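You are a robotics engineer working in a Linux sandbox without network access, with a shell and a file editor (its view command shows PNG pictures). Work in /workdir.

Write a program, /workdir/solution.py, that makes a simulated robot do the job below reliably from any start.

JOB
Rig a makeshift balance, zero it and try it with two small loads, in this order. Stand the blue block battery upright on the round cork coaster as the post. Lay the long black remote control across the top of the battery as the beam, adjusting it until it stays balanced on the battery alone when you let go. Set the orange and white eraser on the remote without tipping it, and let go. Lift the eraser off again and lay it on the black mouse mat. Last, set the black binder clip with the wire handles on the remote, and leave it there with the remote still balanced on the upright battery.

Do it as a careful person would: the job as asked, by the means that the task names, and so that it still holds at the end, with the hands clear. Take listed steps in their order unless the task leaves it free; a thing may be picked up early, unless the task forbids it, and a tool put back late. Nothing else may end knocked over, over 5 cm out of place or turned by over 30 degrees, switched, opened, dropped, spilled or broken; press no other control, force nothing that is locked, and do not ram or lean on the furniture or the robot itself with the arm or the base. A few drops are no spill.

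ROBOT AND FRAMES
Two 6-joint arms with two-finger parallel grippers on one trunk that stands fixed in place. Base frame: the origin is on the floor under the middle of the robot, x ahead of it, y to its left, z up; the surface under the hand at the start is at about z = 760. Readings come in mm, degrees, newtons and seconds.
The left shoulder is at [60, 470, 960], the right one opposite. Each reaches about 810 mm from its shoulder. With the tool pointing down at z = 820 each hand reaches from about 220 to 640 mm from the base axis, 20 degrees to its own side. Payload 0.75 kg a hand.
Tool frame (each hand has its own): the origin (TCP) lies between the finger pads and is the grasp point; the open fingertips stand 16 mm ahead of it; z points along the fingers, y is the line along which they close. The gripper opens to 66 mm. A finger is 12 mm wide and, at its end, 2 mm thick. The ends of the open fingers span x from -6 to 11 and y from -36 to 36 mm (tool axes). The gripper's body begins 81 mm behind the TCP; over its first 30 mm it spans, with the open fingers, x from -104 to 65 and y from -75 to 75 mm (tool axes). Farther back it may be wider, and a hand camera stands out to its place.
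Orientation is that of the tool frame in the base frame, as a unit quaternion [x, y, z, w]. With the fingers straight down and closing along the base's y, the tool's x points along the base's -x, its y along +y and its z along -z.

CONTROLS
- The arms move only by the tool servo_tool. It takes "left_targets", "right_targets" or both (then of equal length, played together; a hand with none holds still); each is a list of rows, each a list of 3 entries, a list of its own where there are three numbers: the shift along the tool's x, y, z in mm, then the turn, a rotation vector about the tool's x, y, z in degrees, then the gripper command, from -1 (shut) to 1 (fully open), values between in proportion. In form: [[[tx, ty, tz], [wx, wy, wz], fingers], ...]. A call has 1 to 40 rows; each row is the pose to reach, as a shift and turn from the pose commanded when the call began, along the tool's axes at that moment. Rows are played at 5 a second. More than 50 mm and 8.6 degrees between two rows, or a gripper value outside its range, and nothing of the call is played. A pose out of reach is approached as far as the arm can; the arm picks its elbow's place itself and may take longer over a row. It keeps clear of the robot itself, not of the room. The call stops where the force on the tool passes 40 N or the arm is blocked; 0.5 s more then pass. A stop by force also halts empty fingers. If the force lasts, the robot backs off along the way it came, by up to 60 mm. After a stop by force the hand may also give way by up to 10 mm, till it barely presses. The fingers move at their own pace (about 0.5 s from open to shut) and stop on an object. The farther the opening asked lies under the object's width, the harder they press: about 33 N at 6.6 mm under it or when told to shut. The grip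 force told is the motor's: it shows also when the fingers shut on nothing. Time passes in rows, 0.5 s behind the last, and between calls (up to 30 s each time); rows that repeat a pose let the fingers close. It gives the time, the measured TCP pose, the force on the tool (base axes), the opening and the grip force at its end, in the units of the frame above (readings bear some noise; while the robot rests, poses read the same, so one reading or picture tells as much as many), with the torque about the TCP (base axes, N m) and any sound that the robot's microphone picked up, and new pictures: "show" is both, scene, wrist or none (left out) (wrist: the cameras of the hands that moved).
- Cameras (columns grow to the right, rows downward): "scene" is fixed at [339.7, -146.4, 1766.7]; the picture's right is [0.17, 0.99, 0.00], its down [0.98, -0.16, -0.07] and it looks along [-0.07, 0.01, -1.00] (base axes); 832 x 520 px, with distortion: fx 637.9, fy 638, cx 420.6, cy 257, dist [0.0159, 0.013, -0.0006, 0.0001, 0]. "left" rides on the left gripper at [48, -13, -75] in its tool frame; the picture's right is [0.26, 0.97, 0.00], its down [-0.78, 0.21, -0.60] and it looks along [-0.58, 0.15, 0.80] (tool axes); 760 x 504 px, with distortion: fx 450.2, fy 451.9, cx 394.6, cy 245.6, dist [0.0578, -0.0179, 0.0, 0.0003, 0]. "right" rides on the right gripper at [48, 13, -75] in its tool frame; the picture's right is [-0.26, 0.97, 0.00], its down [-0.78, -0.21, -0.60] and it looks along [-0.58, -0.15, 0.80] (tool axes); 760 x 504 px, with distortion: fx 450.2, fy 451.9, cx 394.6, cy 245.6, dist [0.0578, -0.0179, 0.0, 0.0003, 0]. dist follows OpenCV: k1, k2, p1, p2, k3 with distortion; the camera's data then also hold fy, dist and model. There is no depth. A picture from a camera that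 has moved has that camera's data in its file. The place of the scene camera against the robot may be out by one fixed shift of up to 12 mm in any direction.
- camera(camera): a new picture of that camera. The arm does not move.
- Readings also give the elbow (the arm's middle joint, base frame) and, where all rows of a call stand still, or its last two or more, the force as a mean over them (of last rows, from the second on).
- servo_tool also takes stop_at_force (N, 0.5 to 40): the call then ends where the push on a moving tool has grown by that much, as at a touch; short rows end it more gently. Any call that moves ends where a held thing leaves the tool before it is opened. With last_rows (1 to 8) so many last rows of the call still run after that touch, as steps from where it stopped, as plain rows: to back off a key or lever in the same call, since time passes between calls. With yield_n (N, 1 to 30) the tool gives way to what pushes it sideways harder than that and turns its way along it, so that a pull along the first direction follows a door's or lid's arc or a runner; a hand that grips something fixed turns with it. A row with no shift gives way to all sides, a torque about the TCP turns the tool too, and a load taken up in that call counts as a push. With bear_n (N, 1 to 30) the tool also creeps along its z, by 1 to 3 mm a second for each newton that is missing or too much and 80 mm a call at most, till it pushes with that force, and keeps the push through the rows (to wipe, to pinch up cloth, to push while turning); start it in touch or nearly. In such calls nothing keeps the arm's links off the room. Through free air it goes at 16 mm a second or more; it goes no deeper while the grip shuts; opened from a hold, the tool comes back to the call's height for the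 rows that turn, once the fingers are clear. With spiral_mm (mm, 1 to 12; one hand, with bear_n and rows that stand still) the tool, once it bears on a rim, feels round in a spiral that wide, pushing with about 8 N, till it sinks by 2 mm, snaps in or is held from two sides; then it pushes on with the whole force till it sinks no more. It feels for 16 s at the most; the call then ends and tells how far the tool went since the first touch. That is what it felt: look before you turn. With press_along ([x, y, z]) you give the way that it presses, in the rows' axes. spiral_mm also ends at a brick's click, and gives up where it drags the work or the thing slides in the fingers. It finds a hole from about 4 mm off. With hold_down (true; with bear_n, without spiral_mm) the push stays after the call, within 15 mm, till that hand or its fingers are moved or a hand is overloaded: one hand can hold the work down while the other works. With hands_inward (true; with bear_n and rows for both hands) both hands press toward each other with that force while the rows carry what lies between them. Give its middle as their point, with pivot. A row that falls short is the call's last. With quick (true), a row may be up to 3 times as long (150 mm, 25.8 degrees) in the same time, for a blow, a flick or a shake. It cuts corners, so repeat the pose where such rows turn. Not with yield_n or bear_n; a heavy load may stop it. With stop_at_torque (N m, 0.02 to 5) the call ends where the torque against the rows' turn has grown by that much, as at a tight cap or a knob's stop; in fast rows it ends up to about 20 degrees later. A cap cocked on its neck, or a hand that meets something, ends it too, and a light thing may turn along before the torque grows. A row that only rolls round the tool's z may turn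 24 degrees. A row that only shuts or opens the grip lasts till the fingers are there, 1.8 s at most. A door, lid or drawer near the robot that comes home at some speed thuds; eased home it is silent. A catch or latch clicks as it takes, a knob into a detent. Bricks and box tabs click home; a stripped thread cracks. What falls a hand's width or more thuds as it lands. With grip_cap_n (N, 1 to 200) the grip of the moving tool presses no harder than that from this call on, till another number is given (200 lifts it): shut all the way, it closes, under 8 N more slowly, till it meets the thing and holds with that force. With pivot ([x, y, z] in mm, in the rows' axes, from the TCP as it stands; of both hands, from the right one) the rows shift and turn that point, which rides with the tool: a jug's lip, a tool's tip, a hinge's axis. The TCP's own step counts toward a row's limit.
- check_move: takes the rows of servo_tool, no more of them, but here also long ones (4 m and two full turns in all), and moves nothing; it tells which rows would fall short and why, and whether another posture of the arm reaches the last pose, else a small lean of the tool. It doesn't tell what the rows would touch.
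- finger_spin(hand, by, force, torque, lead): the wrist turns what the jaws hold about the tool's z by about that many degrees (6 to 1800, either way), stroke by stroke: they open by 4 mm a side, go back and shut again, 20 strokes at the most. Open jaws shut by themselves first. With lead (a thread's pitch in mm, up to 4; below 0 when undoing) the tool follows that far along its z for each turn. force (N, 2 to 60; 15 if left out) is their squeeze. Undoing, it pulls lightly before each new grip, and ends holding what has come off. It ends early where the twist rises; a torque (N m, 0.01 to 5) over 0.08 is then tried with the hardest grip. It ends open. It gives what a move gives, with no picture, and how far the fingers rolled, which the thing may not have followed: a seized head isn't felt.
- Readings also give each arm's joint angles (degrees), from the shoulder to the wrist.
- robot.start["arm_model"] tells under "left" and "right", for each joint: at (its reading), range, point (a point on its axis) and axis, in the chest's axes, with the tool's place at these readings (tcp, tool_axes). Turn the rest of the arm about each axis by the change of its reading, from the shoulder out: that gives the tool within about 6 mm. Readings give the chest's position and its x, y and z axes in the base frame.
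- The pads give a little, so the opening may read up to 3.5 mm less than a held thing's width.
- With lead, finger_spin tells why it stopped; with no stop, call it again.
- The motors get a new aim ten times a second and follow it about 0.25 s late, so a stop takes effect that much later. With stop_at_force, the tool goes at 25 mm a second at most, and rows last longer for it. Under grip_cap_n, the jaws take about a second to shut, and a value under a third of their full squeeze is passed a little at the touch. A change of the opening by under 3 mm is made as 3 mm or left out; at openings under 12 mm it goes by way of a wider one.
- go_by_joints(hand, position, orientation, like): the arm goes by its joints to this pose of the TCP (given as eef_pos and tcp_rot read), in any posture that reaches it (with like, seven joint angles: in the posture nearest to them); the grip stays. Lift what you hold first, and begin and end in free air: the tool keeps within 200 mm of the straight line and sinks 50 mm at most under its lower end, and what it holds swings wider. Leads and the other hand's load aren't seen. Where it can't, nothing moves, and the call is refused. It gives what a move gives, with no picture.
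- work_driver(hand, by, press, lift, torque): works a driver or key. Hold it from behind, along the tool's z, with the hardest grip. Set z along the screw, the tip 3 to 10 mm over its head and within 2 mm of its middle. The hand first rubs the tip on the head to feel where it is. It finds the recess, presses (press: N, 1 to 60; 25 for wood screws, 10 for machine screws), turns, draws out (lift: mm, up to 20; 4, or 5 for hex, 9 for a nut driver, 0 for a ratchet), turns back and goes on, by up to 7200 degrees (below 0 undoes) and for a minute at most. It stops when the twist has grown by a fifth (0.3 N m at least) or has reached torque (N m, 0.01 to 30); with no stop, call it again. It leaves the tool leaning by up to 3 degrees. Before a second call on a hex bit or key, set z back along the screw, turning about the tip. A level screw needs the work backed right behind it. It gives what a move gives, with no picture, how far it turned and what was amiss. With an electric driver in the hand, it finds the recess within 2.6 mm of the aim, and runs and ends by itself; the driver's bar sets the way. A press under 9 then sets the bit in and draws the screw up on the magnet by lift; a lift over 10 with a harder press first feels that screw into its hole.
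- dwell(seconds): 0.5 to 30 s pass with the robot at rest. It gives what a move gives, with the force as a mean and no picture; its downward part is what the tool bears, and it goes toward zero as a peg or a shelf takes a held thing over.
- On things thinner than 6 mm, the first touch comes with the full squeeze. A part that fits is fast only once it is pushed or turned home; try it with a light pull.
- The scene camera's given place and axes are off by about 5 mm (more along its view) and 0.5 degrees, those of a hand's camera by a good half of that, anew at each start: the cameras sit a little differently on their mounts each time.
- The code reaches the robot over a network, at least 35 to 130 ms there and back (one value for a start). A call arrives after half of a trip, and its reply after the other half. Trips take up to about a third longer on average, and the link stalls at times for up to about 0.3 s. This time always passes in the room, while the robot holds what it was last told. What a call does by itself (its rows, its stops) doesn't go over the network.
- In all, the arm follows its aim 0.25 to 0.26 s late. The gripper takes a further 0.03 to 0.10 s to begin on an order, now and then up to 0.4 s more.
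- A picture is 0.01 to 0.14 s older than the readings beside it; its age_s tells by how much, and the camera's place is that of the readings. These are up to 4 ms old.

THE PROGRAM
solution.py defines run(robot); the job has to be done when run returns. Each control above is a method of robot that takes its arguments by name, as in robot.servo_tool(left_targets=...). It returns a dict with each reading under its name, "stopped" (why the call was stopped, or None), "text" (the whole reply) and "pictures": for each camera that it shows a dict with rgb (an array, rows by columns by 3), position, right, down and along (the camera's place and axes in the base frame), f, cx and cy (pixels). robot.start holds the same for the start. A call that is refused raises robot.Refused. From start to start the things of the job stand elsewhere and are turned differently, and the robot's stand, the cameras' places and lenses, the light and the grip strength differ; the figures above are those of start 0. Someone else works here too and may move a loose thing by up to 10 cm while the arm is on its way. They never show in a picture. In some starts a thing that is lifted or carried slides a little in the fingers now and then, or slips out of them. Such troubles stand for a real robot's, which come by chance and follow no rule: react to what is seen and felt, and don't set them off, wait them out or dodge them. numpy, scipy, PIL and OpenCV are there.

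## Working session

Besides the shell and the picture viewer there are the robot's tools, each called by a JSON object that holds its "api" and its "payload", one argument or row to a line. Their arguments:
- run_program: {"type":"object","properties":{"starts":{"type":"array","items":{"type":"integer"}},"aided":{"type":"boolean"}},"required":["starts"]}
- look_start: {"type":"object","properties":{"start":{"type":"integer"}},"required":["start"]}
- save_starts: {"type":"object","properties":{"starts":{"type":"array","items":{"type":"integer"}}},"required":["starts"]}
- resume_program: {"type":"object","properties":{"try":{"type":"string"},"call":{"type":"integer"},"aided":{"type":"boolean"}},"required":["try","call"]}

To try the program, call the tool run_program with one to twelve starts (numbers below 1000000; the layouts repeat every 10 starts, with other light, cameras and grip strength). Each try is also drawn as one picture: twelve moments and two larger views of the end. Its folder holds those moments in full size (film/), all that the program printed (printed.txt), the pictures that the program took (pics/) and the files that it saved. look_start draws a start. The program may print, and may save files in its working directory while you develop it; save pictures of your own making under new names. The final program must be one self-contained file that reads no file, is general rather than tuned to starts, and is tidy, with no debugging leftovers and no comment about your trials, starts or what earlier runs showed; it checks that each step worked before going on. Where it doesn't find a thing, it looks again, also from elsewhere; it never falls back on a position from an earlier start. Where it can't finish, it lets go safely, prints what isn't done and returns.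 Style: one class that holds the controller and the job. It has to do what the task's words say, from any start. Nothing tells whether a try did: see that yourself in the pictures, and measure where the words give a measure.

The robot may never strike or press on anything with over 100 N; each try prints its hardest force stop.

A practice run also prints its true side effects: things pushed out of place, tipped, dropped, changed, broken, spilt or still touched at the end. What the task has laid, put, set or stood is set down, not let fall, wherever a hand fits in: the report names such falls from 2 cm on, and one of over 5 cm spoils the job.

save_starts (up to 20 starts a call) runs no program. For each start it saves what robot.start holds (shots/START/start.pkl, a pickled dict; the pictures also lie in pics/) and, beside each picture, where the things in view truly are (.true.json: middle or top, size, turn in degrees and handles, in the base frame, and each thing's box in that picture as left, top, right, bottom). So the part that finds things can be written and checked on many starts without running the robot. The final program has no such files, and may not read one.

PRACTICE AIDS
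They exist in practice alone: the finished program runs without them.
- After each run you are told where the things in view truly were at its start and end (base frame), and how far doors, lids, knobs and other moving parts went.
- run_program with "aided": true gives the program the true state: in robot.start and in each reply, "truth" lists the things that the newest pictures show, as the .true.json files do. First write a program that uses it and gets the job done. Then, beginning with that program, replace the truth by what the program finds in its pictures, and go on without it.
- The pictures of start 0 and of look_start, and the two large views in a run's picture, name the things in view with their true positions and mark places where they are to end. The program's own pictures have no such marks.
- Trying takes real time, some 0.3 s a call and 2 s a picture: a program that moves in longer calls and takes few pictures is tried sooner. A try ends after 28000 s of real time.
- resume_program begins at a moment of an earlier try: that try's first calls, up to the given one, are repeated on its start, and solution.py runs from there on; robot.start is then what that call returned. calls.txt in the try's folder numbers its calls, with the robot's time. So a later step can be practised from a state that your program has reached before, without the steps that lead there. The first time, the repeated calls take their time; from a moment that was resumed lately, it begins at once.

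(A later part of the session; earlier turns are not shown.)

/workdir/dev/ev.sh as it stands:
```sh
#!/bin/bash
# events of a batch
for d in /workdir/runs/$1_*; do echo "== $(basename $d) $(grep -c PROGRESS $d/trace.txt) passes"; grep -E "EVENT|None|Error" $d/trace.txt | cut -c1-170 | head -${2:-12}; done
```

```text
truly, parts that move: number pad dot key slides from 0 (shut) to 4 (open) mm: -0 at the start, -0 to -0 on the way, -0 at the end; number pad zero key slides from 0 (shut) to 4 (open) mm: -0 at the start, -0 to -0 on the way, -0 at the end; number pad enter key slides from 0 (shut) to 4 (open) mm: -0 at the start, -0 to -0 on the way, -0 at the end; number pad three key slides from 0 (shut) to 4 (open) mm: -0 at the start, -0 to -0 on the way, -0 at the end; number pad two key slides from 0 (shut) to 4 (open) mm: -0 at the start, -0 to -0 on the way, -0 at the end; number pad one key slides from 0 (shut) to 4 (open) mm: -0 at the start, -0 to -0 on the way, -0 at the end; right key slides from 0 (shut) to 4 (open) mm: -0 at the start, -0 to -0 on the way, -0 at the end; number pad six key slides from 0 (shut) to 4 (open) mm: -0 at the start, -0 to -0 on the way, -0 at the end
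key 306.7
Setback: the binder clip is not where it was
The job is done.
calls 309 pictures 66 real 803 s events 3

start 149: the program ran to its end; ended at 639 s after 310 calls; force stops 0; side effects: none; picture: runs/025_start149/film.png
truly, at the start (base frame, mm): block battery middle [460.0, -180.0, 787.0], turned -90.0 degrees; coaster middle [480.0, -60.0, 766.0], turned -90.0 degrees; remote control middle [330.0, 121.0, 769.0], turned -10.0 degrees; eraser middle [380.0, -50.0, 769.0], turned -90.0 degrees; mouse mat middle [471.0, -143.0, 761.0], turned -91.0 degrees; binder clip middle [380.0, -160.0, 771.0], turned 0.0 degrees; number pad dot key middle [410.0, 66.0, 785.0], slid to -0.0 (shut 0.0, open 4.0); number pad enter key middle [420.0, 47.0, 786.0], slid to -0.0 (shut 0.0, open 4.0); number pad zero key middle [410.0, 95.0, 785.0], slid to -0.0 (shut 0.0, open 4.0); number pad three key middle [429.0, 66.0, 786.0], slid to -0.0 (shut 0.0, open 4.0); number pad two key middle [429.0, 85.0, 786.0], slid to -0.0 (shut 0.0, open 4.0); number pad six key middle [448.0, 66.0, 787.0], slid to -0.0 (shut 0.0, open 4.0); number pad one key middle [429.0, 104.0, 786.0], slid to -0.0 (shut 0.0, open 4.0); number pad plus key middle [458.0, 47.0, 788.0], slid to -0.0 (shut 0.0, open 4.0); number pad five key middle [448.0, 85.0, 787.0], slid to -0.0 (shut 0.0, open 4.0); right key middle [409.0, 128.0, 785.0], slid to -0.0 (shut 0.0, open 4.0)
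truly, at the end (base frame, mm): block battery middle [481.0, -60.0, 793.0], turned -52.0 degrees; coaster middle [480.0, -60.0, 766.0], turned -90.0 degrees; remote control middle [481.0, -58.0, 826.0], turned 38.0 degrees; eraser middle [471.0, -188.0, 769.0], turned -180.0 degrees; mouse mat middle [472.0, -143.0, 761.0], turned -91.0 degrees; binder clip middle [491.0, -50.0, 841.0], turned -52.0 degrees; space key middle [408.0, 335.0, 785.0], slid to -0.0 (shut 0.0, open 4.0); second alt key middle [408.0, 264.0, 785.0], slid to -0.0 (shut 0.0, open 4.0); n key middle [427.0, 319.0, 786.0], slid to -0.0 (shut 0.0, open 4.0); m key middle [427.0, 300.0, 786.0], slid to -0.0 (shut 0.0, open 4.0); fn key middle [408.0, 240.0, 785.0], slid to -0.0 (shut 0.0, open 4.0); b key middle [427.0, 338.0, 786.0], slid to -0.0 (shut 0.0, open 4.0); comma key middle [427.0, 281.0, 786.0], slid to -0.0 (shut 0.0, open 4.0); v key middle [426.0, 357.0, 786.0], slid to -0.0 (shut 0.0, open 4.0); dot key middle [427.0, 261.0, 786.0], slid to -0.0 (shut 0.0, open 4.0); alt key middle [407.0, 407.0, 785.0], slid to -0.0 (shut 0.0, open 4.0)
truly, parts that move: number pad dot key slides from 0 (shut) to 4 (open) mm: -0 at the start, -0 to -0 on the way, -0 at the end; number pad enter key slides from 0 (shut) to 4 (open) mm: -0 at the start, -0 to -0 on the way, -0 at the end; number pad zero key slides from 0 (shut) to 4 (open) mm: -0 at the start, -0 to -0 on the way, -0 at the end; number pad three key slides from 0 (shut) to 4 (open) mm: -0 at the start, -0 to -0 on the way, -0 at the end; number pad two key slides from 0 (shut) to 4 (open) mm: -0 at the start, -0 to -0 on the way, -0 at the end; number pad six key slides from 0 (shut) to 4 (open) mm: -0 at the start, -0 to -0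 on the way, -0 at the end; number pad one key slides from 0 (shut) to 4 (open) mm: -0 at the start, -0 to -0 on the way, -0 at the end; number pad plus key slides from 0 (shut) to 4 (open) mm: -0 at the start, -0 to -0 on the way, -0 at the end
key 359.8
Setback: stopped in row 14 (right hand): the held thing left the tool; the commanded pose is now the measured one
The job is done.
calls 311 pictures 64 real 769 s events 2

start 153: the program ran to its end; ended at 862 s after 334 calls; force stops 0; side effects: none; picture: runs/025_start153/film.png
truly, at the start (base frame, mm): block battery middle [410.0, -180.0, 787.0], turned -90.0 degrees; coaster middle [430.0, -60.0, 766.0], turned -90.0 degrees; remote control middle [283.0, 124.0, 769.0], turned 13.0 degrees; eraser middle [330.0, -50.0, 769.0], turned -90.0 degrees; mouse mat middle [421.0, -143.0, 761.0], turned -91.0 degrees; binder clip middle [330.0, -160.0, 771.0], turned 0.0 degrees; computer glass door middle [549.0, -331.0, 996.0], turned to 0.0 degrees (shut 0.0, open 48.0); number pad dot key middle [360.0, 66.0, 785.0], slid to -0.0 (shut 0.0, open 4.0); number pad zero key middle [360.0, 95.0, 785.0], slid to -0.0 (shut 0.0, open 4.0); number pad enter key middle [370.0, 47.0, 786.0], slid to -0.0 (shut 0.0, open 4.0); number pad three key middle [379.0, 66.0, 786.0], slid to -0.0 (shut 0.0, open 4.0); number pad two key middle [379.0, 85.0, 786.0], slid to -0.0 (shut 0.0, open 4.0); right key middle [359.0, 128.0, 785.0], slid to -0.0 (shut 0.0, open 4.0); number pad one key middle [379.0, 104.0, 786.0], slid to -0.0 (shut 0.0, open 4.0); down key middle [359.0, 147.0, 785.0], slid to -0.0 (shut 0.0, open 4.0); number pad six key middle [398.0, 66.0, 787.0], slid to -0.0 (shut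 0.0, open 4.0)
truly, at the end (base frame, mm): block battery middle [431.0, -60.0, 793.0], turned -56.0 degrees; coaster middle [431.0, -60.0, 766.0], turned -90.0 degrees; remote control middle [430.0, -60.0, 826.0], turned 34.0 degrees; eraser middle [422.0, -187.0, 769.0], turned 179.0 degrees; mouse mat middle [422.0, -143.0, 761.0], turned -91.0 degrees; binder clip middle [330.0, -160.0, 771.0], turned 0.0 degrees; space key middle [358.0, 335.0, 785.0], slid to -0.0 (shut 0.0, open 4.0); second alt key middle [358.0, 264.0, 785.0], slid to -0.0 (shut 0.0, open 4.0); m key middle [377.0, 300.0, 786.0], slid to -0.0 (shut 0.0, open 4.0); n key middle [377.0, 319.0, 786.0], slid to -0.0 (shut 0.0, open 4.0); comma key middle [377.0, 281.0, 786.0], slid to -0.0 (shut 0.0, open 4.0); b key middle [377.0, 338.0, 786.0], slid to -0.0 (shut 0.0, open 4.0); fn key middle [358.0, 240.0, 785.0], slid to -0.0 (shut 0.0, open 4.0); dot key middle [377.0, 262.0, 786.0], slid to -0.0 (shut 0.0, open 4.0); v key middle [376.0, 357.0, 786.0], slid to -0.0 (shut 0.0, open 4.0); j key middle [396.0, 309.0, 787.0], slid to -0.0 (shut 0.0, open 4.0)
truly, parts that move: computer glass door turns from 0 (shut) to 48 (open) degrees: 0 at the start, 0 to 0 on the way, 0 at the end; number pad dot key slides from 0 (shut) to 4 (open) mm: -0 at the start, -0 to -0 on the way, -0 at the end; number pad zero key slides from 0 (shut) to 4 (open) mm: -0 at the start, -0 to -0 on the way, -0 at the end; number pad enter key slides from 0 (shut) to 4 (open) mm: -0 at the start, -0 to -0 on the way, -0 at the end; number pad three key slides from 0 (shut) to 4 (open) mm: -0 at the start, -0 to -0 on the way, -0 at the end; number pad two key slides from 0 (shut) to 4 (open) mm: -0 at the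 start, -0 to -0 on the way, -0 at the end; right key slides from 0 (shut) to 4 (open) mm: -0 at the start, -0 to -0 on the way, -0 at the end; number pad one key slides from 0 (shut) to 4 (open) mm: -0 at the start, -0 to -0 on the way, -0 at the end
key 339.7
Setback: the fingers cannot get at the binder clip
Setback: the fingers cannot get at the binder clip
Setback: the fingers cannot get at the binder clip
Setback: the fingers cannot get at the binder clip
Setback: the fingers cannot get at the binder clip
Setback: the fingers cannot get at the binder clip
Setback: the fingers cannot get at the binder clip
Not done: set the binder clip on the remote.
calls 335 pictures 78 real 1096 s events 0
```

```bash
cd /workdir; grep -E "binder|PROGRESS" runs/025_start153/trace.txt | cut -c1-170 | head -14; grep -h "plan binder" runs/02[2-5]*/trace.txt | awk '{print $8}' | sort -n | uniq | tr '\n' ' '; echo; dev/ev.sh 025 5 | grep -v "passes" | cut -c1-140
```

```text
  0     0 PROGRESS 0
 44   105 PROGRESS 1
 83   172 PROGRESS 2
152   302 PROGRESS 3
195   380 PROGRESS 4
234   453 PROGRESS 5
237   461   spot right binder clip 0.49/0.75 at [ 641.7   58.9  744.9] 132 tilt 19.3 | true-est [ 45.7 372.3 -89.2] yaw -44 tilt 0
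241   475   spot right binder clip 0.47/0.77 at [ 609.6   37.2  765.1] 130 tilt 16.2 | true-est [ 27.0 333.0 -92.1] yaw -42 tilt 0
245   492   spot right binder clip 0.42/0.65 None
249   510   spot right binder clip 0.51/0.80 at [ 613.7   34.5  767.0] 139 tilt 17.6 | true-est [  76.8  323.2 -104.0] yaw -50 tilt 0
249   510 plan binder clip 0.00 cost 55597 lean 45 heading -41>34 strain 55411 156
249   510 plan binder clip 0.00 cost 55597 lean 45 heading -41>34 strain 55411 156
256   547 PROGRESS 5
259   557   spot right binder clip 0.51/0.75 at [ 696.4   36.2  745.8] -57 tilt 47.2 | true-est [-123.2 -386.8 -102.4] yaw -40 tilt 0
0 1 3 4 12 15 24 35 44 53 56 80 99 388 446 12578 14542 15097 15483 16404 30768 55597 
EVENT 75 168s refit battery [ 0.5 -0.0 -0.6  0.1  0.7  0.1]
EVENT 63 150s refit battery [ 0.4 -0.1 -0.2  0.0  0.7  0.3]
EVENT 120 251s SLID remote control [-3.0  0.0 -7.0] tilt 0>0 yaw -179.0>-147.0 at [345.0, 27.0, 830.0]
EVENT 125 265s refit remote control [ 0.1  0.0 -7.3 -0.1 -0.5  0.2]
EVENT 222 445s refit eraser [ 1.7 -0.3 -4.3 -0.1  0.8 -0.5]
EVENT 84 176s refit battery [-0.3 -0.0 -0.5  0.1 -0.5  0.1]
EVENT 125 264s SLID remote control [ 0.0 -0.0 -5.0] tilt 0>0 yaw 175.0>-151.0 at [296.0, 25.0, 834.0]
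EVENT 130 279s refit remote control [ 0.7  0.2 -3.9 -0.2 -0.6  0.3]
EVENT 210 440s refit eraser [ 1.3 -0.4 -3.3 -0.1  0.2 -0.7]
EVENT 165 349s refit eraser [ 2.3 -0.5 -1.6 -0.2 -1.1 -0.7]
EVENT 216 453s SLID eraser [-1.0 -3.0  3.0] tilt 0>1 yaw -139.0>180.0 at [472.0, -140.0, 778.0]
EVENT 242 503s MOVED binder clip [-4.0 99.0  0.0] tilt 0>0 yaw 0.0>1.0 at [376.0, -11.0, 771.0]
243   503   measure right binder clip 0.03 None
254   535   spot right binder clip 0.22/0.41 None
EVENT 67 160s STOP stopped in row 14 (right hand): the held thing left the tool; the commanded pose is now the measured one
EVENT 67 160s SLID battery [-14.0 -15.0 -23.0] tilt 0>0 yaw -90.0>-79.0 at [467.0, -144.0, 787.0]
245   492   spot right binder clip 0.42/0.65 None
273   628   spot right binder clip 0.36/0.61 None
```

```bash
cd /workdir; ls; wc -l src/*.py dev/harness.py; cat dev/mk.sh; ls runs | tail -30
```

```text
__pycache__
dev
pics
runs
shots
solution.py
src
start0
  442 src/p1_helpers.py
   59 src/p1b_const.py
  179 src/p2_ctl.py
  196 src/p3_move.py
  383 src/p4_job.py
  141 dev/harness.py
 1400 total
#!/bin/bash
cd /workdir; cat $(ls src/p[0-9]*.py | LC_ALL=C sort) dev/harness.py > solution.py; python3 -m py_compile solution.py && wc -l solution.py
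021_start117
021_start118
022_start120
022_start123
022_start125
022_start129
023_start120
023_start123
023_start125
023_start129
024_start120
024_start125
024_start131
024_start132
024_start134
024_start136
024_start137
024_start138
025_start132
025_start140
025_start141
025_start142
025_start143
025_start144
025_start145
025_start146
025_start147
025_start148
025_start149
025_start153
```

```bash
cd /workdir; cat src/p1_helpers.py src/p1b_const.py
```

```text
"""Rig a balance from a battery and a remote control, and try it with two loads.

Lengths are in mm and angles in degrees. Poses are 4 x 4 matrices. A thing's frame lies in
the middle of its underside, with z up and y along the way the fingers close on it. A hand's
frame lies between the fingertips, with x the way its camera looks and z up the fingers.
"""
from itertools import product
from types import SimpleNamespace as Record

import cv2
import numpy as np
from numpy.linalg import inv, norm
from scipy.ndimage import gaussian_filter1d
from scipy.spatial import ConvexHull
from scipy.spatial.transform import Rotation

RAD = np.pi / 180


# ---------------------------------------------------------------- poses

def frame(shift=(0, 0, 0), turn=(0, 0, 0)):
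    pose = np.eye(4)
    pose[:3, :3] = cv2.Rodrigues(np.array(turn, float) * RAD)[0]
    pose[:3, 3] = shift
    return pose


def small(change):
    """The pose that six numbers (shift, turn) stand for."""
    return frame(change[:3], change[3:])


def numbers(pose):
    return np.r_[pose[:3, 3], Rotation.from_matrix(pose[:3, :3]).as_rotvec(degrees=True)]


def from_axes(position, axes):
    pose = frame(position)
    left, _, right = np.linalg.svd(np.array(axes, float).T)
    pose[:3, :3] = left @ right
    return pose


def facing(position, heading, lean=0):
    """An upright pose with x along the heading; a lean tips a hand's fingers that way."""
    return frame(position, (0, 0, heading)) @ frame(turn=(0, -lean, 0))


def both_ways(pose):
    return [pose, pose @ frame(turn=(0, 0, 180))]


def all_ways(position):
    return [facing(position, heading) for heading in range(0, 360, 30)]


def raised(pose, height, back=0):
    return frame(place(facing((0, 0, 0), heading_of(pose)), (-back, 0, height))) @ pose


def heading_of(pose):
    return np.arctan2(-pose[0, 1], pose[1, 1]) / RAD


def tilt_of(pose):
    return np.arccos(np.clip(pose[2, 2], -1, 1)) / RAD


def wrap(angle, period=360):
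    return (angle + period / 2) % period - period / 2


def place(pose, points):
    return np.asarray(points, float) @ pose[:3, :3].T + pose[:3, 3]


def adjoint(pose):
    """Turns small motions given in the pose's own axes into motions about the origin."""
    turn = pose[:3, :3]
    return np.block([[turn, np.cross(pose[:3, 3], turn.T).T * RAD], [np.zeros((3, 3)), turn]])


def unit(vectors):
    return vectors / (norm(vectors, axis=-1, keepdims=True) + 1e-12)


# ---------------------------------------------------------------- shapes

BRIGHT, DARK, BLUE, RED = (1, 0, 0), (-1, 0, 0), (-1, 0, 1), (1, -1.5, 0)
UP, DOWN = np.array([0, 0, 1.]), np.array([0, 0, -1.])


def edge_rows(start, end, one_side, other_side, spacing):
    """Samples of an edge: point, direction and the normals of the faces on both sides."""
    start, end = np.array(start, float), np.array(end, float)
    count = max(1, round(norm(end - start) / spacing))
    return [(start + (end - start) * (k + 0.5) / count, unit(end - start), one_side, other_side)
            for k in range(count)]


def edge_set(rows, colour, rounding=0, width=0):
    """Edges with this colour on their inner side (None: any step), or wires of this width."""
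    return Record(rows=np.array(rows), colour=colour, rounding=rounding, width=width)


def block(size, corner, rounding, spacing, colour):
    """The edges of a block with round upright corners and rounded edges."""
    radius = corner - rounding
    steps = np.linspace(0, 90, int(2 * np.sqrt(radius)) + 1)
    ring = [(sx * (size[0] / 2 - corner) + radius * np.cos((90 * k + step) * RAD),
             sy * (size[1] / 2 - corner) + radius * np.sin((90 * k + step) * RAD))
            for k, (sx, sy) in enumerate([(1, 1), (-1, 1), (-1, -1), (1, -1)]) for step in steps]
    corners = np.array([(x, y, z) for x, y in ring for z in (rounding, size[2] - rounding)])
    hull, rows = ConvexHull(corners), []
    faces = hull.equations[:, :3]
    for one, others in enumerate(hull.neighbors):
        for k, other in enumerate(others):
            if other > one and faces[one] @ faces[other] < 0.99999:
                ends = corners[np.delete(hull.simplices[one], k)]
                rows += edge_rows(*ends, faces[one], faces[other], spacing)
    return edge_set(rows, colour, rounding)


def mirrored_rows(half, face=UP):
    """Samples of a line and of its mirror image, which show from the side that face points to."""
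    lines = [np.array(half, float) * (1, side, 1) for side in (-1, 1)]
    return [row for line in lines for ends in zip(line, line[1:]) for row in edge_rows(*ends, face, DOWN, 1.2)]


def finger_lines(gap):
    """Each finger's outline as its camera sees it: near edge, tip and far edge."""
    return [np.array([(-15.5, side * (gap / 2 + 21), 50), (-5.2, side * gap / 2, 0),
                      (5.2, side * gap / 2, 0), (21.8, side * (gap / 2 + 4), 50)]) for side in (-1, 1)]


def finger_edges(gap):
    rows = [row for line in finger_lines(gap) for start, end in zip(line, line[1:])
            for row in edge_rows(start, end, (start + end) / 2 - line.mean(axis=0), np.zeros(3), 1)]
    return edge_set(rows, DARK)


def kind(name, size, edges, **more):
    """What is known of a thing in one posture.

    period: the turn after which it looks the same; labels: white print on its top;
    spots: points that have the colour tint, or round which the mat is bare;
    enough, least: the share of its points that a picture has to bear out, anywhere or where it is expected;
    top: its full height; room: how far from its middle another thing may stand on it;
    grip: how high it is held; force: how hard; upright: if it has toppled, its usual frame.
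    """
    points = np.vstack([each.rows[:, 0] + side * each.rounding for each in edges for side in (-1, 1)])
    usual = dict(top=size[2], period=180, labels=[], tint=None, spots=[], enough=0.6, least=0.45, upright=None)
    return Record(name=name, size=np.array(size), edges=edges, box=(points.min(axis=0), points.max(axis=0)),
                  **{**usual, **more})


def block_kind(name, size, outline, more_edges=(), **more):
    return kind(name, size, [block(size, *outline), *more_edges], **more)


def standing_battery(length, width):
    return block_kind('battery', (length, width, 45.2), (2.8, 2, 1.2, BLUE), tint=BLUE, spots=[(0, 0, 23)],
                      enough=0.7, least=0.52, top=48.5, room=(8, 13), grip=26, force=12)


def toppled_battery(width, height):
    return block_kind('battery', (45.2, width, height), (2, 2, 1.2, BLUE), tint=BLUE, spots=[(0, 0, height / 2)],
                      enough=0.62, grip=height / 2 - 3, force=12, upright=frame((-22.6, 0, height / 2), (0, 90, 0)))


def eraser(width, height):
    """The eraser, whose orange sleeve leaves one end bare."""
    sleeve = [row for x in (-8.5, 29.2) for row in
              edge_rows((x, 2 - width / 2, height), (x, width / 2 - 2, height), (x, 0, 0), np.zeros(3), width / 25)]
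    return block_kind('eraser', (62, width, height), (1.6, 1.6, 1.5, None), [edge_set(sleeve, RED)], period=360,
                      tint=RED, spots=[(0, 0, height), (22, 0, height)], grip=height / 2 - 1.5, force=12)


MAT = block_kind('mouse mat', (274, 320, 3), (22, 0, 5, DARK), room=(100, 125))
COASTER = block_kind('coaster', (100, 100, 6), (50, 0.4, 2.5, BRIGHT), period=1, enough=0.45, least=0.34, room=(24, 24))
BATTERY, TURNED_BATTERY = standing_battery(17.7, 26.6), standing_battery(26.6, 17.7)
REMOTE = block_kind('remote control', (175, 45.7, 15.7), (14, 5, 3, DARK), period=360, tint=RED, spots=[(70, 12, 17)],
                    labels=[(3.5 + 16.8 * column, 12.2 * row, 17.4) for column in range(-2, 4) for row in (-1, 0, 1)
                            if column or not row],
                    enough=0.52, least=0.41, top=17.4, room=(80, 18), grip=6.5, force=18)
CLIP = kind('binder clip', (22, 32.6, 14.5),
            [edge_set(mirrored_rows([(-8.8, 0, 14.5), (-8.8, 16.3, 14.5), (6.6, 16.3, 12.9), (6.6, 0, 12.9)])
                      + mirrored_rows([(-8.8, 16.3, 14.5), (-11.2, 16.3, 0), (-11.2, 0, 0)], (-1, 0, 0)), None),
             edge_set(mirrored_rows([(11.7, 9.4, 5.8), (14.1, 5.3, 5.6), (36.9, 6.6, 3), (40.1, 4.5, 2.7),
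                                     (41, 0, 2.6)]), None, width=1.3)],
            spots=[(x, side * y, 3) for x, y in ((-22, 10), (-5, 27), (10, 25), (22, 16), (36, 15), (49, 5))
                   for side in (-1, 1)],
            period=360, least=0.32, grip=5.5, force=10)

# Each thing's postures, the usual one first.
POSTURES = [[MAT], [COASTER], [BATTERY, toppled_battery(26.6, 17.7), toppled_battery(17.7, 26.6)], [REMOTE],
            [eraser(22.3, 12), eraser(12, 22.3)], [CLIP]]


def distances(points, pose, box):
    """How far points lie from a box, which is given by its lowest and highest corner."""
    local = place(inv(pose), points)
    return norm(local - np.clip(local, *box), axis=-1)


def filling(box, count):
    """A lattice of points that fills a box, with this many along each edge."""
    return np.array(list(product(*np.linspace(*box, count).T)))


def top_of(thing):
    return place(thing.pose, (0, 0, thing.top))


def rests_on(thing, support):
    offset = place(inv(support.pose), thing.pose[:3, 3]) - (0, 0, support.top)
    return (abs(offset) < (*support.room, 4)).all() and tilt_of(thing.pose) < 15 and thing.upright is None


def hand_balls(hand, gap):
    """The centres and radii of balls that fill a hand, from the fingertips to the body."""
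    fingers = [(x, gap / 2 + y, z, radius) for x, y, z, radius in
               ((0, 2, 4, 5), (1, 5, 18, 10), (3, 10, 45, 19), (5, 12, 75, 25))]
    body = [(-44, 13, 89, 20), (-30, 45, 120, 30), (20, 45, 120, 30), (88, 20, 115, 30)]
    balls = np.array([(x, side * y, z, radius) for x, y, z, radius in fingers + body for side in (-1, 1)])
    return place(hand, balls[:, :3]), balls[:, 3]


def clearance(balls, pose, box):
    """How near the balls come to a box on their way down."""
    centres, radii = balls
    return min(min(distances(centres + height * UP, pose, box) - radii) for height in (0, 25, 50))


# ---------------------------------------------------------------- pictures

def project(view, points):
    """Pixels of points that are given in the camera's own axes."""
    x, y = (points[..., k] / np.maximum(points[..., 2], 1) for k in (0, 1))
    k1, k2, p1, p2, k3 = view.distortion
    r2 = np.minimum(x * x + y * y, 2)
    swell = 1 + r2 * (k1 + r2 * (k2 + r2 * k3))
    return np.stack([x * swell + 2 * p1 * x * y + p2 * (r2 + 2 * x * x),
                     y * swell + 2 * p2 * x * y + p1 * (r2 + 2 * y * y)], -1) * view.focal + view.centre


def sample(image, pixels):
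    grid = pixels.astype(np.float32).reshape(len(pixels), -1, 2)
    return cv2.remap(image, grid, None, cv2.INTER_LINEAR).reshape(pixels.shape[:-1] + image.shape[2:])


def all_free(image):
    return np.pad(np.ones(np.subtract(image.shape[:2], 4), np.float32), 2)


def without(view, pixels):
    """The view with the patch that these pixels span marked as hidden."""
    patch = cv2.fillConvexPoly(np.zeros_like(view.free), cv2.convexHull(np.int32(pixels)), 1)
    return Record(**dict(vars(view), free=view.free * (1 - cv2.dilate(patch, np.ones((9, 9))))))


def without_box(view, pose, box):
    return without(view, project(view, place(inv(view.pose) @ pose, filling(box, 2))))


def in_sight(view, pixels):
    return sample(view.free, pixels) > 0.99


def silhouette(edges, eye):
    """The points of the edges that show from the eye, and their outward normals."""
    points, along, one, other = edges.rows.transpose(1, 0, 2)
    sight = eye - points
    shows = (one * sight).sum(1) * (other * sight).sum(1) <= 0
    normals = unit(np.cross(along, sight))
    normals *= np.where((normals * (one + other)).sum(1) < 0, -1, 1)[:, None]
    return (points + edges.rounding * normals)[shows], normals[shows]


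def motion_slopes(points, slopes):
    return np.c_[slopes, np.cross(points, slopes) * RAD]


NO_MATCH = (np.zeros(0), np.zeros((0, 6)), 0)

# How far a fit may shift and turn a thing: one that lies level or leans on something, one that is
# seen from a slightly wrong place, and one that is fast, sinks, slides or pivots in the fingers.
LYING, LEANING, MISJUDGED = (6, 6, 0.2, 0.05, 0.05, 12), (6, 6, 8, 12, 8, 8), (1, 1, 1.5, 0.7, 0.7, 1)
FAST, SINKING = (0.4, 0.3, 0.4, 0.2, 0.3, 0.3), (0.02, 0.3, 5, 0.2, 10, 0.3)
SLIDING, PIVOTING = (5, 0.3, 5, 0.2, 0.3, 0.3), (5, 0.3, 5, 0.2, 10, 0.3)


def match_edges(view, edges, pose, reach):
    """Looks for edges within reach pixels of where the pose puts them.

    Gives the misses in pixels, how they change with the pose, and the number of points in sight.
    """
    eye = inv(pose) @ view.pose
    points, normals = silhouette(edges, eye[:3, 3])
    local = place(inv(eye), points)
    pixels = project(view, local)
    if not len(points) or not (seen := (local[:, 2] > 30) & in_sight(view, pixels)).any():
        return NO_MATCH
    points, normals, scale = points[seen], normals[seen], view.focal[0] / local[seen, 2]
    across = normals @ eye[:3, :2]
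    steps = np.arange(-reach - 3, reach + 3.1, 0.5)
    outward = unit(across)[:, None]
    lines = pixels[seen, None] + steps[:, None] * outward
    strips = sum(sample(view.rgb, lines + k * outward[..., ::-1] * (1, -1)) for k in (-1, 0, 1)) / 3
    blur = max(2, 0.8 * edges.width * scale.mean())
    if edges.width:
        strength = norm(gaussian_filter1d(strips, blur, axis=1, order=2, mode='nearest'), axis=2) * blur ** 2 / 1.7
    else:
        fall = -2 * gaussian_filter1d(strips, blur, axis=1, order=1, mode='nearest')
        strength = fall @ np.array(edges.colour) if edges.colour else 1.7 * norm(fall, axis=2)
    strength *= in_sight(view, lines + 3 * outward) & in_sight(view, lines - 3 * outward)
    best = (strength * (1 - 0.5 * (steps / reach) ** 2))[:, 6:-6].argmax(axis=1) + 6
    before, peak, after = (strength[np.arange(len(best)), best + k] for k in (-1, 0, 1))
    found = (peak > 4) & (np.minimum(before, after) > 0) & (before + after < 2 * peak)
    miss = steps[best] + np.clip(0.25 * (after - before) / np.maximum(2 * peak - before - after, 1e-6), -1, 1)
    slopes = normals * (scale / norm(across, axis=1))[:, None]
    return miss[found] * 2 / blur, motion_slopes(points, slopes)[found] * 2 / blur, len(points)


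def match_labels(view, labels, pose):
    """Looks for white labels in the picture seen as a plan. Gives what match_edges gives, but in mm."""
    eye, labels = inv(pose) @ view.pose, np.array(labels)
    low, high = labels.min(axis=0) - 10, labels.max(axis=0) + 10
    grid = np.dstack(np.meshgrid(np.arange(low[0], high[0], 0.4), np.arange(low[1], high[1], 0.4), labels[0, 2]))
    pixels = project(view, place(inv(eye), grid))
    ink = cv2.morphologyEx(sample(view.rgb, pixels).min(axis=2), cv2.MORPH_TOPHAT, np.ones((9, 9)))
    ink = cv2.GaussianBlur(ink, (0, 0), 4)
    peaks = grid[(ink == cv2.dilate(ink, np.ones((17, 17)))) & (ink > 2)]
    labels = labels[in_sight(view, project(view, place(inv(eye), labels)))]
    if not len(peaks) or not len(labels):
        return NO_MATCH[:2] + (6 * len(labels),)
    shifts = peaks[norm(labels[:, None] - peaks, axis=2).argmin(axis=1)] - labels
    sight = unit(labels - eye[:3, 3])
    sideways = unit(np.cross(sight, eye[:3, 0]))
    normals = 1.5 * np.vstack([sideways, np.cross(sight, sideways)] * 3)
    return (normals * np.tile(shifts, (6, 1))).sum(1), motion_slopes(np.tile(labels, (6, 1)), normals), len(normals)


def match(view, thing, pose, reach):
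    cues = [match_edges(view, edges, pose, reach) for edges in thing.edges]
    return cues + [match_labels(view, thing.labels, pose)] if thing.labels else cues


def robust_step(miss, slopes, scale, drift, spread):
    """The change of parameters that explains most misses and keeps the drift within its spread."""
    step = np.zeros(len(drift))
    for _ in range(4):
        weighted = slopes.T / (scale ** 2 + (miss - slopes @ step) ** 2)
        step = np.linalg.solve(weighted @ slopes + np.diag(spread ** -2.), weighted @ miss - drift / spread ** 2)
    return step


def share(view, thing, pose):
    """The share of a thing's points that the picture shows where this pose puts them. Labels count double."""
    shares = [(abs(miss) < 1.2).sum() / max(count, 40) for miss, _, count in match(view, thing, pose, 4)]
    return np.mean(shares + shares[-1:] if thing.labels else shares)


def fit(view, thing, start, spread, reaches=(12, 7, 4, 3)):
    """Draws a pose onto the picture. Gives the share of points that match, and the pose."""
    pose = start
    for reach in reaches:
        misses, slopes, _ = zip(*match(view, thing, pose, reach))
        drift = numbers(inv(start) @ pose)
        pose = pose @ small(robust_step(np.concatenate(misses), np.vstack(slopes), reach / 5, drift, np.array(spread)))
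    return share(view, thing, pose), pose


def best_fit(view, thing, starts, *limits):
    return max((fit(view, thing, start, *limits) for start in starts), key=lambda pair: pair[0])


def refine(view, thing, pose):
    """Fits a thing at rest from a pose that is a few millimetres off."""
    starts = [pose @ frame((shift, 0, 0)) for shift in (0, -3, 3)]
    return best_fit(view, thing, starts, LYING if tilt_of(pose) < 3 else LEANING)


def glint(view, battery, pose):
    """How bright the picture is where a toppled battery in this pose has its terminals."""
    points = [(24.5, y, battery.top / 2 + z) for y in range(-9, 10) for z in (0, 3, 6)]
    return np.percentile(sample(view.rgb, project(view, place(inv(view.pose) @ pose, points)))[:, 0], 90)


def plan_of(view, thing, points, cell):
    """The picture laid onto a level grid of points, as four layers: the way that its edges
    run (two layers), where a thing's spots could lie, and where its labels could."""
    pixels = project(view, place(inv(view.pose), points))
    blur = 0.4 * cell * view.focal[0] / norm(view.pose[:3, 3] - points.mean(axis=(0, 1)))
    rgb, colour = sample(cv2.GaussianBlur(view.rgb, (0, 0), blur), pixels), thing.edges[0].colour
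    valid = cv2.erode(sample(view.free, pixels), np.ones((5, 5))) > 0.99
    shade = cv2.GaussianBlur(rgb @ np.float32(colour or BRIGHT), (0, 0), 0.9 if colour else 0.5)
    rise = (cv2.Sobel(shade, cv2.CV_32F, 0, 1) + 1j * cv2.Sobel(shade, cv2.CV_32F, 1, 0)) * valid
    edges = -rise / np.hypot(abs(rise), 40) if colour else rise ** 2 / (abs(rise) ** 2 + 12 ** 2)
    if thing.tint:
        spots = cv2.dilate(np.clip((rgb @ np.float32(thing.tint) - 10) / 25, 0, 1), np.ones((3, 3)))
    else:
        spots = (1 - abs(edges)) * valid
    ink = cv2.morphologyEx(rgb.min(axis=2), cv2.MORPH_TOPHAT, np.ones((4, 4))) * valid
    ink = cv2.dilate(np.clip(ink / 25, 0, 1), np.ones((3, 3)))
    layers = [edges.real, edges.imag, spots, 3 * (ink - cv2.GaussianBlur(ink, (0, 0), 2.5))]
    return cv2.GaussianBlur(np.dstack(layers).astype(np.float32), (0, 0), 0.7)


def search(view, thing, centre, radius, tilt=np.eye(4)):
    """For each heading, the pose near centre that best fits the picture seen as a plan.

    Gives pairs of score and pose, the best first.
    """
    level, eye = place(tilt, thing.size * (0, 0, 0.5))[2], view.pose[:3, 3] - centre
    span = max(norm(edges.rows[:, 0, :2], axis=1).max() + edges.rounding for edges in thing.edges)
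    cell = max(1.0, np.sqrt(span) / 4.5)
    rim, room = int((1.2 * span + 2 * level * norm(eye[:2]) / eye[2]) / cell) + 4, int(radius / cell)
    axis = np.arange(-rim - room, rim + room + 1) * cell
    plan = plan_of(view, thing, np.dstack(np.meshgrid(axis, axis, level, indexing='ij')) + centre, cell)
    found = []
    for heading in np.arange(0, thing.period, 2 * cell / span / RAD):
        turn = facing((0, 0, 0), heading) @ tilt
        outlines = [silhouette(edges, place(inv(turn), eye)) for edges in thing.edges]
        points, normals = (np.vstack(part) for part in zip(*outlines))
        angles = np.angle(normals @ turn[:2, :3].T @ (1, 1j)) * (1 if thing.edges[0].colour else 2)
        weights = np.c_[np.cos(angles), np.sin(angles), 0 * angles, 0 * angles] / len(points)
        for layer, marks in ((2, thing.spots), (3, thing.labels)):
            if marks:
                points = np.vstack([points, marks])
                weights = np.vstack([0.7 * weights] + [np.eye(4)[layer] * 0.3 / len(marks)] * len(marks))
        points = place(turn, points)
        points = eye + (points - eye) * ((level - eye[2]) / (points[:, 2] - eye[2]))[:, None]
        cells = np.clip(np.rint(points[:, :2] / cell).astype(int), -rim, rim) + rim
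        template = np.zeros((2 * rim + 1, 2 * rim + 1, 4), np.float32)
        np.add.at(template, tuple(cells.T), weights)
        _, score, _, (column, row) = cv2.minMaxLoc(cv2.matchTemplate(plan, template, cv2.TM_CCORR))
        found.append((score, frame(centre + cell * np.array([row - room, column - room, 0])) @ turn))
    return sorted(found, key=lambda pair: -pair[0])




# ---------------------------------------------------------------- the robot and the room

JOINTS = [0, 1, 3, 4, 5, 6]  # the other joint is always at zero
TOOL_TO_HAND = frame((4, 0, 14), (0, 180, 0))
EASY_STRETCH, FULL_STRETCH, ARM_LENGTH = 560, 592, 606  # from the shoulder to the wrist

# Friction holds each joint anywhere within a band round its aim: the band's middle and half
# width, how much of a miss corrects its leading edge, and how much of that the other edge.
BAND_MIDDLE = np.array([0, -0.6, 0.1, 0, -0.25, 0])
BAND_HALF = np.array([0.08, 1.1, 0.25, 0.06, 0.2, 0.04])
BAND_LEARNING = np.array([0.5, 0.8, 0.5, 0.4, 0.4, 0.4])
BAND_SHARING = np.array([1, 0.4, 0.8, 1, 0.9, 1])

# How far the calibration may go: for an arm (joint zeros, base, camera mount),
# for the mat and the coaster, and for one picture's camera.
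ARM_SPREAD = np.r_[1.5, 1.5, 1.5, 3, 3, 3, 2, 2, 5, 0.3, 0.3, 0.3, 3, 3, 3, 0.3, 0.3, 0.3]
MARK_SPREAD = np.r_[20, 20, 1e-3, 1e-3, 1e-3, 2]
VIEW_SPREAD = np.r_[0.4, 0.4, 0.4, 0.1, 0.1, 0.1]

DESK = 760
DESK_MIDDLE = np.array([420, 0, DESK])
CRUISE, HOVER = DESK + 125, 18
REST = {'left': facing((270, 310, 990), -35), 'right': facing((170, -230, 990), 50)}

# What else stands on the desk, as boxes in the mat's frame.
COMPUTER = (-96, -600, 0), (400, -188, 600)
KEYBOARD = (-77, 173, 0), (60, 620, 35)
MOUSE = (67, -120, 0), (131, 6, 44)
LANE = (-128, 113, HOVER)  # the way past the keyboard's corner

# The views of the coaster from which an arm is calibrated: swing, lean, distance, shift toward the mat.
SURVEY = [(0, 0, 200, 30), (35, 10, 170, 40), (10, 25, 190, 10), (-25, 15, 170, 30),
          (-10, 0, 130, 20), (20, 5, 130, 40), (0, 30, 230, 40)]

# A clip's handles reach past the remote's edge, so it is set down a little back and nose first.
CLIP_SEAT = frame((-2.5, 0, -0.3), (0, 4.5, 0))

STEPS = ['look the desk over', 'stand the battery on the coaster', 'balance the remote on the battery',
         'set the eraser on the remote', 'lay the eraser on the mouse mat', 'set the binder clip on the remote']
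TRIES, SETBACKS_IN_A_ROW = 30, 7


class BalanceJob:
    """Drives both arms, reads the cameras and does the job.

    A step that goes wrong raises RuntimeError. The hands are then cleared, and the job goes on
    from the first step whose result no longer shows.
    """

    def __init__(self, robot):
        self.robot = robot
        self.arms = self.left, self.right = [self.new_arm(name, robot.start) for name in ('left', 'right')]
        self.things = [Record(**vars(postures[0]), postures=postures, pose=None, support=None, origin=None)
                       for postures in POSTURES]
        self.mat, self.coaster, self.battery, self.remote, self.eraser, self.clip = self.things
        self.survey_views = []
        self.calibrated = self.eraser_tried = False
```

```bash
cd /workdir; cat src/p2_ctl.py
```

```text
    # ------------------------------------------------------------ arm model

    def new_arm(self, name, start):
        model, chest = start['arm_model'][name], np.array(start['chest position'])
        points = np.array(model['point'])[JOINTS] + chest
        arm = Record(name=name, points=points, axes=unit(np.array(model['axis'], float)[JOINTS]),
                     zero=np.array(model['at'])[JOINTS], limits=np.array(model['range'])[JOINTS].T, shoulder=points[1],
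                     home=from_axes(model['tcp'] + chest, model['tool_axes']),
                     errors=np.zeros(len(ARM_SPREAD)), opening=66, load=None, hold=None,
                     lead={side: BAND_MIDDLE + side * BAND_HALF for side in (-1, 1)})
        self.take_readings(arm, start)
        arm.command, arm.aim = arm.tool, arm.q
        arm.mount = inv(arm.tool) @ self.camera_as_given(start['pictures'][name])
        arm.fingers = inv(arm.mount) @ TOOL_TO_HAND
        return arm

    def take_readings(self, arm, reply):
        axes = Rotation.from_quat(reply[arm.name + '_tcp_rot']).as_matrix().T
        arm.tool = from_axes(reply[arm.name + '_eef_pos'], axes)
        arm.q = self.solve(arm, arm.tool, np.array(reply[arm.name + '_joint angles'])[JOINTS])
        arm.gap = reply[arm.name + '_finger_gap']
        if arm.load:
            arm.load.pose = self.hand(arm) @ arm.hold

    @staticmethod
    def chain(arm, q):
        """The tool's pose at these joint angles, and how each joint moves it."""
        pose, motions = np.eye(4), []
        for point, axis, angle in zip(arm.points, arm.axes, q - arm.zero):
            turned = pose[:3, :3] @ axis
            motions.append(np.r_[np.cross(place(pose, point), turned) * RAD, turned])
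            pose = pose @ frame(point, axis * angle) @ frame(-point)
        return pose @ arm.home, np.array(motions).T

    def solve(self, arm, tool, q):
        """The joint angles near q that bring the tool to a pose."""
        for _ in range(30):
            pose, motions = self.chain(arm, q)
            miss = numbers(inv(pose) @ tool)
            if norm(miss) < 1e-3:
                break
            slopes = np.linalg.solve(adjoint(pose), motions)
            step = np.linalg.solve(slopes.T @ slopes + 1e-4 * np.eye(6), slopes.T @ miss)
            q = q + step / max(1, abs(step).max() / 15)
        return q

    @staticmethod
    def base_of(arm):
        return frame(arm.shoulder) @ small(arm.errors[6:12]) @ frame(-arm.shoulder)

    def camera_at(self, arm, q):
        """Where the hand's camera truly is, and how that changes with the arm's errors."""
        tool, motions = self.chain(arm, q + arm.errors[:6])
        camera = self.base_of(arm) @ tool @ arm.mount @ small(arm.errors[12:])
        return camera, np.c_[motions, adjoint(frame(arm.shoulder)), adjoint(camera)]

    def hand(self, arm):
        return self.camera_at(arm, arm.q)[0] @ arm.fingers

    def joints_for(self, arm, hand, near):
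        tool = inv(self.base_of(arm)) @ hand @ inv(arm.mount @ small(arm.errors[12:]) @ arm.fingers)
        return self.solve(arm, tool, near + arm.errors[:6]) - arm.errors[:6]

    # ------------------------------------------------------------ pictures

    @staticmethod
    def camera_as_given(picture):
        return from_axes(picture['position'], [picture[axis] for axis in ('right', 'down', 'along')])

    def look(self, arm=None):
        """A new view from a hand's camera, or else from the scene camera."""
        name = arm.name if arm else 'scene'
        return self.view_of(self.robot.camera(camera=name)['pictures'][name], arm)

    def view_of(self, picture, arm):
        rgb = picture['rgb'].astype(np.float32)
        view = Record(rgb=rgb, free=all_free(rgb), arm=arm, pose=self.camera_as_given(picture),
                      focal=np.array([picture['f'], picture['fy']]), distortion=picture['dist'],
                      centre=np.array([picture['cx'], picture['cy']]))
        if arm:
            view.q, view.pose = arm.q, self.camera_at(arm, arm.q)[0]
            for line in finger_lines(arm.gap):
                near, corner, other, far = project(view, place(arm.fingers, line))
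                ends = [tip + 1000 * unit(end - tip) for tip, end in ((corner, near), (other, far))]
                view = without(view, [corner, other, *ends, sum(ends) - corner])
        return view

    # ------------------------------------------------------------ calibration

    def survey(self):
        """Finds the things, and learns where each hand truly is from views of the mat and the coaster."""
        self.survey_views = []
        self.clear_hands()
        for arm in (None, self.right, self.left):
            view = self.look(arm)
            _, self.mat.pose = search(view, self.mat, DESK_MIDDLE, 300)[0]
            score, self.coaster.pose = search(view, self.coaster, top_of(self.mat), 180)[0]
            if score > 0.6:
                break
        else:
            raise RuntimeError('the mouse mat and the coaster were not found')
        self.mat.pose = facing(self.mat.pose[:3, 3], wrap(heading_of(self.mat.pose), 180))
        self.remote.pose = self.likeliest(view, self.remote, DESK_MIDDLE, 300)
        for thing in (self.battery, self.eraser, self.clip):
            thing.pose = self.likeliest(view, thing, top_of(self.mat), 160)
        for arm, side in ((self.left, -1), (self.right, 1)):
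            point, views = self.coaster.pose[:3, 3], []
            inward = unit(top_of(self.mat) - point)
            for swing, lean, distance, shift in SURVEY:
                heading = self.outward(arm, point) + side * swing
                self.travel(arm, self.vantage(arm, point + shift * inward, heading, lean, distance))
                views.append(self.look(arm))
                self.add_survey_view(views[-1])
            if sum(view.arm is arm for view in self.survey_views) < 5:
                raise RuntimeError(f'the views of the {arm.name} hand do not agree')
            self.fit_fingers(arm, views)
            self.rest(arm)
        self.calibrated = True

    def add_survey_view(self, view):
        """Calibrates with one more view, and leaves it out again if it does not fit."""
        before = view.arm.errors, self.mat.pose, self.coaster.pose
        view.slack = np.zeros(6)
        if not any(other.arm is view.arm for other in self.survey_views):
            shift = self.coaster.pose - search(view, self.coaster, self.coaster.pose[:3, 3], 80)[0][1]
            view.slack[:3] = shift[:3, 3] @ view.pose[:3, :3]
        self.survey_views.append(view)
        for reach in (30, 20, 12, 6, 3, 3):
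            self.calibrate(reach)
        if min(share(view, mark, mark.pose) for mark in (self.mat, self.coaster)) < 0.4:
            self.survey_views.pop()
            view.arm.errors, self.mat.pose, self.coaster.pose = before

    def calibrate(self, newest_reach):
        """One step of fitting both arms' errors, the mat and the coaster to all survey views."""
        views, marks, size = self.survey_views, (self.mat, self.coaster), len(ARM_SPREAD)
        spread = np.r_[ARM_SPREAD, ARM_SPREAD, MARK_SPREAD, MARK_SPREAD, np.tile(VIEW_SPREAD, len(views))]
        misses, scales, rows = [], [], []
        for index, view in enumerate(views):
            camera, motions = self.camera_at(view.arm, view.q)
            view.pose = camera @ small(view.slack)
            reach = newest_reach if view is views[-1] else 4
            for k, mark in enumerate(marks):
                miss, slopes, _ = match_edges(view, mark.edges[0], mark.pose, reach)
                by_camera = -slopes @ inv(adjoint(mark.pose))
                row = np.zeros((len(miss), len(spread)))
                row[:, size * (view.arm is self.right):][:, :size] = by_camera @ motions
                row[:, 2 * size + 6 * k:][:, :6] = slopes
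                row[:, 2 * size + 12 + 6 * index:][:, :6] = by_camera @ adjoint(view.pose)
                misses.extend(miss)
                scales.extend([reach / 6] * len(miss))
                rows.append(row)
        drift = np.concatenate([arm.errors for arm in self.arms] + [np.zeros(12)] + [view.slack for view in views])
        step = robust_step(np.array(misses), np.vstack(rows), np.array(scales), drift, spread)
        for arm, change in zip(self.arms, step[:2 * size].reshape(2, -1)):
            arm.errors = arm.errors + change
        changes = step[2 * size:].reshape(-1, 6)
        for mark, change in zip(marks, changes):
            mark.pose = mark.pose @ small(change)
        for view, change in zip(views, changes[2:]):
            view.slack = view.slack + change
            view.pose = self.camera_at(view.arm, view.q)[0] @ small(view.slack)

    @staticmethod
    def fit_fingers(arm, views):
        """Finds the fingers in the camera's frame: they alone stay dark in all its pictures.

        A fit that needs them twisted has taken one of their edges for another.
        """
        rgb = np.max([view.rgb for view in views], axis=0)
        view = Record(**dict(vars(views[0]), rgb=rgb, free=all_free(rgb), pose=np.eye(4)))
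        fingers = Record(edges=[finger_edges(arm.gap)], labels=[])
        fits = [fit(view, fingers, arm.fingers @ frame(shift), (4, 4, 4, 0.3, 0.3, 0.3), (35, 25, 15, 8, 4, 3))
                for shift in product((-5, 0, 5), repeat=3)]
        matched, pose = max(fits, key=lambda found: found[0] - 0.15 * abs(heading_of(inv(arm.fingers) @ found[1])))
        if matched < 0.45:
            raise RuntimeError(f'the {arm.name} fingers were not found')
        arm.fingers = pose
```

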